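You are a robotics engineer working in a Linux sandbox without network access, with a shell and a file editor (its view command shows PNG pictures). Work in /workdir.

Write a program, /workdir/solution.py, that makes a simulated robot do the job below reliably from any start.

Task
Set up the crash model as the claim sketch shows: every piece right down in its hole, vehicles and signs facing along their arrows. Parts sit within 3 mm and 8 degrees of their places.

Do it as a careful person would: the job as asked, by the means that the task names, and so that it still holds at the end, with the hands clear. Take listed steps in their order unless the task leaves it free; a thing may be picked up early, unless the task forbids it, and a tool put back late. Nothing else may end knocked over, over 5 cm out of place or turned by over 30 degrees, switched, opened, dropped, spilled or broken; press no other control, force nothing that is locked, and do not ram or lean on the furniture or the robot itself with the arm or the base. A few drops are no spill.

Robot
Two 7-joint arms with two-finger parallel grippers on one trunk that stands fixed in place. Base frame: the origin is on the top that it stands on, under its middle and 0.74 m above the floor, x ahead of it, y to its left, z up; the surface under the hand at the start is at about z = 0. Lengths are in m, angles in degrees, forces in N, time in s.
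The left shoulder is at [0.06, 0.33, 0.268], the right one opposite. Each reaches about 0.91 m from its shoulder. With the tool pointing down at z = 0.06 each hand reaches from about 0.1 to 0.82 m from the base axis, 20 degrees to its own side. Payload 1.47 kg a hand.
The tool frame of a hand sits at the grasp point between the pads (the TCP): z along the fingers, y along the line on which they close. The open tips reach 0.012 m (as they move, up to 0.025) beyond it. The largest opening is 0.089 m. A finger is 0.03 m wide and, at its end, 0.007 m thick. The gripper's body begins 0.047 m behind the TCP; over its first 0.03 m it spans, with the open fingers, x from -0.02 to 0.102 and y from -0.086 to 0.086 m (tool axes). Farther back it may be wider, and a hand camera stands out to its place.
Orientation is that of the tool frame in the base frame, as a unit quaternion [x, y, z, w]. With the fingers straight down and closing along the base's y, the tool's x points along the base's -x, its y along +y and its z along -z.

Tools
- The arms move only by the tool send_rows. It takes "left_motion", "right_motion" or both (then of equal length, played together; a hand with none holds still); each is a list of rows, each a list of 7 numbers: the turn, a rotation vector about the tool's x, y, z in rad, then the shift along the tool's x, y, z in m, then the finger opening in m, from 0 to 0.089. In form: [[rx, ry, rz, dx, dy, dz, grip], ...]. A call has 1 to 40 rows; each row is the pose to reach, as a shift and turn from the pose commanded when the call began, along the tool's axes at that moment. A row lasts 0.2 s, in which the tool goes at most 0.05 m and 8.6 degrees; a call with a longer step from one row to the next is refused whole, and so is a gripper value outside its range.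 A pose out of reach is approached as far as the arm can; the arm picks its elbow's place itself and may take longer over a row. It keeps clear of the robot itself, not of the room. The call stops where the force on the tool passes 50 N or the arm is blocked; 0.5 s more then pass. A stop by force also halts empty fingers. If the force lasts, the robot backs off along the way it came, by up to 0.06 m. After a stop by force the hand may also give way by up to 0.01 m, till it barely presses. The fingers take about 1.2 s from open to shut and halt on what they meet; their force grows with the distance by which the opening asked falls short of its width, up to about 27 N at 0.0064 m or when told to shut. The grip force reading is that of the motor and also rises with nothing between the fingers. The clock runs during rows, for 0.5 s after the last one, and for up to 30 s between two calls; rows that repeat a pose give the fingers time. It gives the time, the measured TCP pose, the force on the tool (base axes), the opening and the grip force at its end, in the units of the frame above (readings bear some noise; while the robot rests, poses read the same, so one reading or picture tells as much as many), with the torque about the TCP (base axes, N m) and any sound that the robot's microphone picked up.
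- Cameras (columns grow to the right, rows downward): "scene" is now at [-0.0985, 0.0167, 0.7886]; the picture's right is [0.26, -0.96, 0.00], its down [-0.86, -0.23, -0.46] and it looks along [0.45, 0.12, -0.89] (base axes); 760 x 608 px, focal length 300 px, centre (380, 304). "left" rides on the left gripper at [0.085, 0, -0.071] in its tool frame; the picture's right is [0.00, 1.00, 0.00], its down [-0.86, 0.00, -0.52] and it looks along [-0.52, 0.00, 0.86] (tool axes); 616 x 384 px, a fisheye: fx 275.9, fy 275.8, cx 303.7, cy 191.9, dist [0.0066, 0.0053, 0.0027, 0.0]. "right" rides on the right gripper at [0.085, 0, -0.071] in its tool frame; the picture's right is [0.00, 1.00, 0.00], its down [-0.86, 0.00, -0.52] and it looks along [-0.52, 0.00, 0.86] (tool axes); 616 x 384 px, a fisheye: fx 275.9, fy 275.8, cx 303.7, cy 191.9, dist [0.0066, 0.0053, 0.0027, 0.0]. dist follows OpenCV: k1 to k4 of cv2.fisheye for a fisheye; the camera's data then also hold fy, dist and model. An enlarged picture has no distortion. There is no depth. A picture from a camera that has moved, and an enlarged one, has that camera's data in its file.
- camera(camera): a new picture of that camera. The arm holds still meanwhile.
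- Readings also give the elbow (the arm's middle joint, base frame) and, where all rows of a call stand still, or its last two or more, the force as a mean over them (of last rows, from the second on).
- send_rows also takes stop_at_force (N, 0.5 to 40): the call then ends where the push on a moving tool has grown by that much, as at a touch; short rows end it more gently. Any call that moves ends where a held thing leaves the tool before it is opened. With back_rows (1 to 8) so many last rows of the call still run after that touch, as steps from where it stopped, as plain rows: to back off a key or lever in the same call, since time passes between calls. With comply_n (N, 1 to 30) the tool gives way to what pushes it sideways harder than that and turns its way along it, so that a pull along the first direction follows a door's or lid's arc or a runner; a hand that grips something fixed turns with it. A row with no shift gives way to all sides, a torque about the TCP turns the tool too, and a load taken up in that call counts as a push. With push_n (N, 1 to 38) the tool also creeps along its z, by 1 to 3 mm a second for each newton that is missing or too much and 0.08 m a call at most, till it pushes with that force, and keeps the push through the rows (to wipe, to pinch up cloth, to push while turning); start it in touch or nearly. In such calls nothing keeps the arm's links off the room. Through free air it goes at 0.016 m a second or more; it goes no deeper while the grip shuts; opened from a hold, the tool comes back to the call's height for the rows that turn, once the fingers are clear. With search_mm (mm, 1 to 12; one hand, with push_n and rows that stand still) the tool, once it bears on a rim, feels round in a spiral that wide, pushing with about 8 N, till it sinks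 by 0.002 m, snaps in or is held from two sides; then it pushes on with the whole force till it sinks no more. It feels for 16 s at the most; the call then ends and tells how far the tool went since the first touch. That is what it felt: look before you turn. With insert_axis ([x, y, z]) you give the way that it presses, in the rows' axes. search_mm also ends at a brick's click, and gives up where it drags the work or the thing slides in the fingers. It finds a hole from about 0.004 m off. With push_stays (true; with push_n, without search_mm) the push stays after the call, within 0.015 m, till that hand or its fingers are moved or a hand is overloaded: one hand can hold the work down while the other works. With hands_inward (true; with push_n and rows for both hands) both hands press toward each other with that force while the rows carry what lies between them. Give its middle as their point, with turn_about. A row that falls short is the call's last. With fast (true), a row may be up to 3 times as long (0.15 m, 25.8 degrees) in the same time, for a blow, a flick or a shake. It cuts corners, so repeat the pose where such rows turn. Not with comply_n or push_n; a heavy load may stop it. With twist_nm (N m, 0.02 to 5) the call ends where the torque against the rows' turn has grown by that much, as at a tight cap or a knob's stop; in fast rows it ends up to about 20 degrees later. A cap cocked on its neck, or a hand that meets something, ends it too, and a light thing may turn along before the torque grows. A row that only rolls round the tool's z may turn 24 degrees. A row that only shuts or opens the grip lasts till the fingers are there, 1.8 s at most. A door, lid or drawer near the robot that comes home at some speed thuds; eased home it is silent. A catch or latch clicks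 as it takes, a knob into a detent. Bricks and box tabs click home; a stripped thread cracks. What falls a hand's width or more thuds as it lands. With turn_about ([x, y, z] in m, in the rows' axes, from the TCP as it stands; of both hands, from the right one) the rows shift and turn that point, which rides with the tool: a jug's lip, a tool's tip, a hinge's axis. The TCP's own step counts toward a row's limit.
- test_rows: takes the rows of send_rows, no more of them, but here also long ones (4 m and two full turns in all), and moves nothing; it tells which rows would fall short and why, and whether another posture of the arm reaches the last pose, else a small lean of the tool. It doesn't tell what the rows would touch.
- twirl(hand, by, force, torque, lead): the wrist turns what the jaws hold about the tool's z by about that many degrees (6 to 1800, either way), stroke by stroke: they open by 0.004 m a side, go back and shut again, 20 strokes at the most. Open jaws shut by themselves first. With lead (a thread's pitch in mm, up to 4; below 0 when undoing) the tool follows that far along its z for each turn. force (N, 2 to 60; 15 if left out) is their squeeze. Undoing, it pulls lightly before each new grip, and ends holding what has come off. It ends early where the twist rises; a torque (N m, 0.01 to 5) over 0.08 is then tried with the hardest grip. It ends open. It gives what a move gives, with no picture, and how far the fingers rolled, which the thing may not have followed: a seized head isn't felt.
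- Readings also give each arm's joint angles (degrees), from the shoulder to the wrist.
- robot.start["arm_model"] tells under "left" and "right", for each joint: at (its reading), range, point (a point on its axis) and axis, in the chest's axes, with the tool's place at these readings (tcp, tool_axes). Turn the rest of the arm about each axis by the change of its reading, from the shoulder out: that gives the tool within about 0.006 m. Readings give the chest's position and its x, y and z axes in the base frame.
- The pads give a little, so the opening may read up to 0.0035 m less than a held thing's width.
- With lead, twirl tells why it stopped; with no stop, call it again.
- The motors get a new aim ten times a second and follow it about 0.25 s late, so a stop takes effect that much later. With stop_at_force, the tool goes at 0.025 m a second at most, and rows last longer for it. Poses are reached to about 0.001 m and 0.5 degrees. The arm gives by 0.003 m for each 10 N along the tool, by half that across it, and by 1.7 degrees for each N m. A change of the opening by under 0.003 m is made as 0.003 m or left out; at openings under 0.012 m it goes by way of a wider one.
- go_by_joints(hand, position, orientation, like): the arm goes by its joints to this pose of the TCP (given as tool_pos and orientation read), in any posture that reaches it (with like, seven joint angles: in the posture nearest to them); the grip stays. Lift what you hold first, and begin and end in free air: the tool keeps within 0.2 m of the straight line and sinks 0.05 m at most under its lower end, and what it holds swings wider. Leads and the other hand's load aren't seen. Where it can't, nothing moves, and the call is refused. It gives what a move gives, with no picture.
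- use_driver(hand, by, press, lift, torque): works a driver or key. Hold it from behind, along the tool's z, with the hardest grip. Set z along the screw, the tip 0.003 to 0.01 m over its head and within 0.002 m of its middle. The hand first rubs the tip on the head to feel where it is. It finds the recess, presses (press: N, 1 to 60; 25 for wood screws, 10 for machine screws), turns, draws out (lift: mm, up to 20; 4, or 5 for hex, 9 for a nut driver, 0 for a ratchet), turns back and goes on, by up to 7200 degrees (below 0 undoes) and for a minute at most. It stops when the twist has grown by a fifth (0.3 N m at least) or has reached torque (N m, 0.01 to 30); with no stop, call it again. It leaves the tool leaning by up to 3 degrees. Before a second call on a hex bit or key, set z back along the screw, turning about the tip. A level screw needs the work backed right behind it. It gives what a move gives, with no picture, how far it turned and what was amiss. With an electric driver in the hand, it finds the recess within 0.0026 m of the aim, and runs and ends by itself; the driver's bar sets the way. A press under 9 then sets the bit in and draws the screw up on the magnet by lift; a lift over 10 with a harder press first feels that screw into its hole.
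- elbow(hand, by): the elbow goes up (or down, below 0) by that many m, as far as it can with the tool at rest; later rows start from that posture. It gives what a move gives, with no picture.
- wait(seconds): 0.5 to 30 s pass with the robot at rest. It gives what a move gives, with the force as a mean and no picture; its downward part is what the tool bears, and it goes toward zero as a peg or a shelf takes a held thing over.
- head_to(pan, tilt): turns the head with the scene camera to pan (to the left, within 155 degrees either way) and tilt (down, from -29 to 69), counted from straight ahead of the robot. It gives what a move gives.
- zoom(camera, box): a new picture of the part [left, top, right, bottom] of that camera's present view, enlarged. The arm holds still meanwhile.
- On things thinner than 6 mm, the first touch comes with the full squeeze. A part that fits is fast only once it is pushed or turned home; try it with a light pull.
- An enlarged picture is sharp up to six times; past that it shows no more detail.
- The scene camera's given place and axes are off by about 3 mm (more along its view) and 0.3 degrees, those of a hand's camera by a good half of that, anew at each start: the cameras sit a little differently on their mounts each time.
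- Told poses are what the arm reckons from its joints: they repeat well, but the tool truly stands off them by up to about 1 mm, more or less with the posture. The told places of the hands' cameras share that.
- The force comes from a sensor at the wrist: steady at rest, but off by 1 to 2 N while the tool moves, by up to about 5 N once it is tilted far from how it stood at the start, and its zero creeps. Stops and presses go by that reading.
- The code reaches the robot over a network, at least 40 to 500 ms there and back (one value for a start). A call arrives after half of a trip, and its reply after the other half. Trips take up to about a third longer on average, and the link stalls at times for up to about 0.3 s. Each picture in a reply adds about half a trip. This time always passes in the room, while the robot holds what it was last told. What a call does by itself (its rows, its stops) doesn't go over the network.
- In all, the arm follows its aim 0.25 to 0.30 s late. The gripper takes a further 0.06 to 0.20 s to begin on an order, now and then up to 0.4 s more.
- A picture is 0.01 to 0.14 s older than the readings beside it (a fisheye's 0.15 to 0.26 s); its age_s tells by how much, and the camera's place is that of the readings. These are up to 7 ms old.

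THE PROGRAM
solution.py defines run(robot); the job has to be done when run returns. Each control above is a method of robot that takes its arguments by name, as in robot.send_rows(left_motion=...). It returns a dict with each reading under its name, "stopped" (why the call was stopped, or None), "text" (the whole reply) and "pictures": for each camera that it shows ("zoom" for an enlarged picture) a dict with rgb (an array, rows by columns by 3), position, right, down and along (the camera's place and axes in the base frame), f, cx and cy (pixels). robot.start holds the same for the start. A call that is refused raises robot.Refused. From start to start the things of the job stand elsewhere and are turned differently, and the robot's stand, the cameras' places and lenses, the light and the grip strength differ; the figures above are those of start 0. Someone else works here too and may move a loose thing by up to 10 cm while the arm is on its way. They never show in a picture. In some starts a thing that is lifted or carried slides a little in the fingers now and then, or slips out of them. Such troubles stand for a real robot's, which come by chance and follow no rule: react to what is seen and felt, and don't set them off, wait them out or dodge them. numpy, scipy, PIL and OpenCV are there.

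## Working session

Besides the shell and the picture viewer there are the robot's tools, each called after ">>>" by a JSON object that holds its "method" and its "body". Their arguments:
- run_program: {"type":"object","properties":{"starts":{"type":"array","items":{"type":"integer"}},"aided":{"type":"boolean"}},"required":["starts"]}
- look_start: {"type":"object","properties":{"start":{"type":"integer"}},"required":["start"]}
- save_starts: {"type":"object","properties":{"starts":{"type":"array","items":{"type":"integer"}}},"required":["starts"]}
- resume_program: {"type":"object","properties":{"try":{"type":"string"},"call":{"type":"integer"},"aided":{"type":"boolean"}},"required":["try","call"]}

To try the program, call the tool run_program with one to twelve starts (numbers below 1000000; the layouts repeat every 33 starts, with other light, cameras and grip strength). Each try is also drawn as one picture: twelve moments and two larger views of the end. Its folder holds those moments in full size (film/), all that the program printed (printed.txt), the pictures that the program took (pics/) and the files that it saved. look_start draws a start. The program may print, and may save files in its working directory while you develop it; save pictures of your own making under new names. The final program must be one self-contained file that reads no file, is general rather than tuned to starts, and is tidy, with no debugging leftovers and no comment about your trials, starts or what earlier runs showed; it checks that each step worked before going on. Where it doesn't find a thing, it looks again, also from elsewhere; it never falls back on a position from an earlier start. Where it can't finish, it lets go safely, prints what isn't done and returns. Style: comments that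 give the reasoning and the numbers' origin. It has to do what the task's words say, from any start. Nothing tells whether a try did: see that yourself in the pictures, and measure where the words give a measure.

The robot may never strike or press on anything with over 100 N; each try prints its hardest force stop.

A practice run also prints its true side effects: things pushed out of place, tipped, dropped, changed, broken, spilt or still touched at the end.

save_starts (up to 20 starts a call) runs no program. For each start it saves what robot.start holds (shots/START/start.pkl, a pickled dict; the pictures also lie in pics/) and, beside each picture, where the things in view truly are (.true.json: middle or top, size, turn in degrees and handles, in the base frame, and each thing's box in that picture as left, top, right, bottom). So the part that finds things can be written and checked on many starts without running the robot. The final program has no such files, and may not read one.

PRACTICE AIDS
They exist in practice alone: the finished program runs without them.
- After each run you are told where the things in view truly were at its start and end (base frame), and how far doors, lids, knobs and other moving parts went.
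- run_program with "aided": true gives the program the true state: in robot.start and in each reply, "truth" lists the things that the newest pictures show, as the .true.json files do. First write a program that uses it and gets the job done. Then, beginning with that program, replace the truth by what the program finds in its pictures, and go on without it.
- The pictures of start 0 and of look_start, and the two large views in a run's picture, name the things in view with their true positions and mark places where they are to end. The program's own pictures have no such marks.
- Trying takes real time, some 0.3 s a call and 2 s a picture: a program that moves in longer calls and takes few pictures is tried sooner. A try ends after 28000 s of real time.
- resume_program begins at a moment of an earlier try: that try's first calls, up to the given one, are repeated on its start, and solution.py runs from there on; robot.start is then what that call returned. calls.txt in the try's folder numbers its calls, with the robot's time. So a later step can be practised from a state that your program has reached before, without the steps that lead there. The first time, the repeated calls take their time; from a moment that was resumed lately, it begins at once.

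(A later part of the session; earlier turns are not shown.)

```bash
cd /workdir; md5sum solution.py; cmp solution.py runs/033_start296/solution.py && echo same; head -12 solution.py; grep -n -i "start [0-9]\|trial\|run 0\|earlier\|debug\|TODO" solution.py; for r in 032_start260 032_start255; do grep -a -B3 -A1 "passed its limit" runs/$r/log.txt | cut -c1-150; done; grep -a -c "links would\|blocked" runs/032_start*/log.txt
```

```text
46011f539fa1c56f785a765fe9fea5f1  solution.py
same
"""Sets up the crash model as the claim sketch shows it.

Every thing of the job is known by its shape, as a union of coloured convex solids. A thing is
found by its colours and then measured by its edges. The sketch is read for the hole and the
heading of each piece. Each piece is then looked at closely, taken with a grip that also suits
its hole, measured in the fingers together with the board, eased in, and checked.

Lengths are in m and angles in rad, except in the shapes, which are in mm.
"""
from contextlib import suppress
from functools import cached_property, lru_cache, partial
from itertools import chain, islice, product, tee
[291]   picture 98 left t=734
[291]   in hand: share 0.81 moved [ 0.09  0.2  -0.26] [-0.82  0.72 -0.06]
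[291]     refit board share 0.94 [0.06 0.15 0.1 ] [-0.01 -0.04  0.  ]
[291]   stopped: send_rows stopped in row 10 (left hand): the force on the tool passed its limit at 50 N (the readings are from after the stop); the c
[291]   pushed: left 0.4 drift [  0.24  -1.18 -11.94] [-0.18  0.18 -0.11] force [-0.3, -0.1, 1.7]
[291]   stopped: send_rows stopped in row 1 (left hand): the force on the tool passed its limit at 50 N (the readings are from after the stop); the co
[291]   missed by 1.7 mm 0.3 deg [ 68.  24.  -4. 115.  -5.  69. -12.]
[291]     eased [-0.1  0.1  1.7] [-0.2, 1.5, 0.8]
[291]   stopped: wait stopped (left hand): the force on the tool passed its limit at 50 N (the readings are from after the stop); the commanded pose i
[291]   bearings left [ 0.  -0.1 -2.1] 0.3 deg
[271]     refit board share 0.83 [-1.16  0.1   0.52] [0.12 0.12 0.15]
[271]   pushed: left 7.8 drift [ 0.64  0.41 -4.84] [ 0.05 -1.47  0.27] force [-1.6, 0.6, 9.8]
[271]     eased [-0.2  1.   0.3] [0.5, -0.7, 1.6]
[271]   stopped: send_rows stopped in row 19 (left hand): the force on the tool passed its limit at 50 N (the readings are from after the stop); the c
[271]   pushed: left 2.2 drift [ 1.12 -0.37 -5.68] [-0.05 -0.34 -5.59] force [0.7, 0.3, 1.5]
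runs/032_start239/log.txt:0
runs/032_start243/log.txt:2
runs/032_start251/log.txt:0
runs/032_start254/log.txt:0
runs/032_start255/log.txt:7
runs/032_start260/log.txt:0
runs/032_start263/log.txt:0
```

View /workdir/runs/033_start294/film.png

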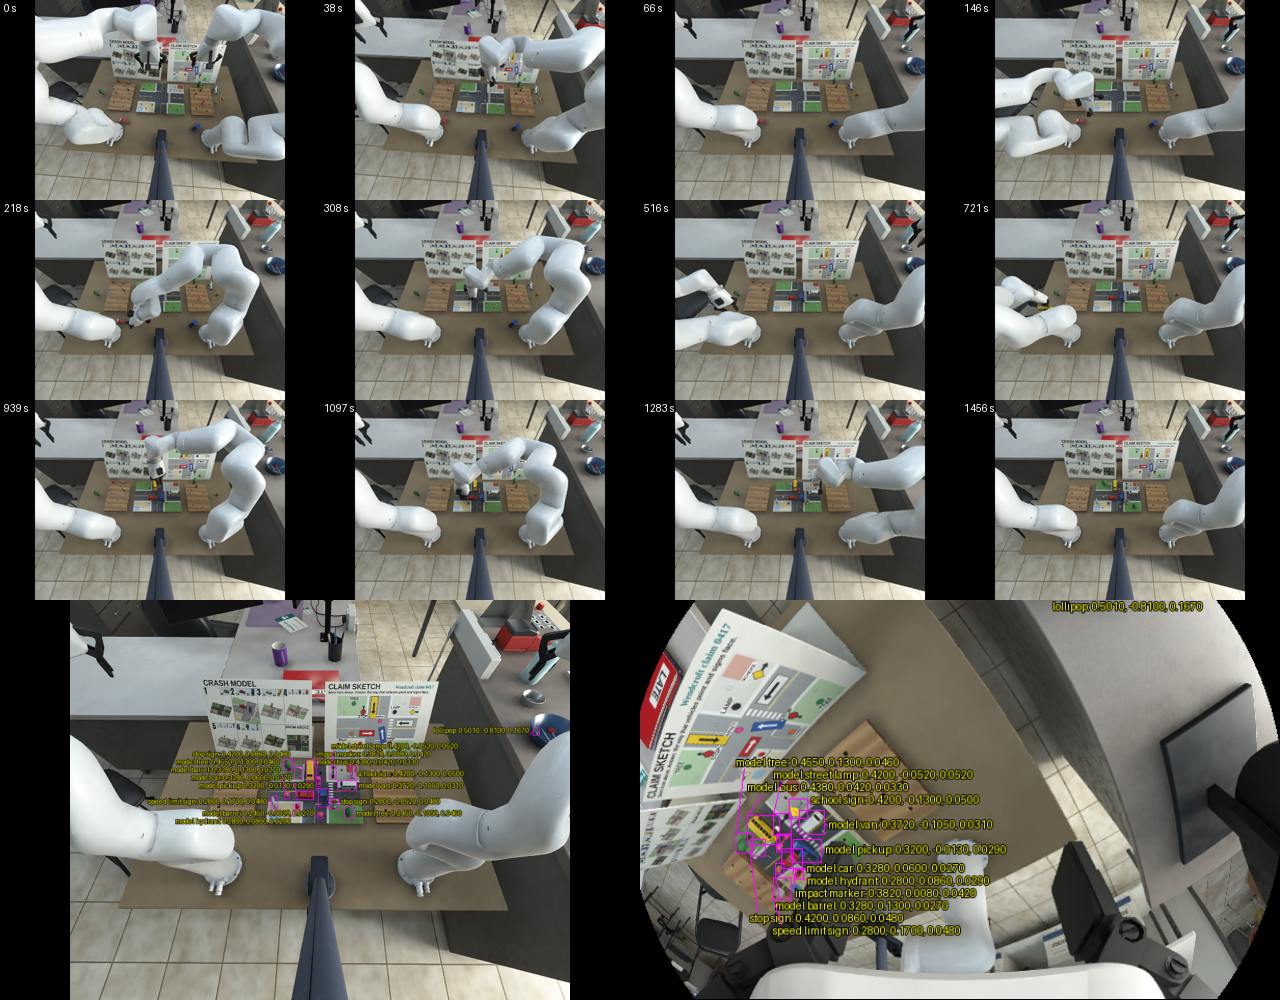

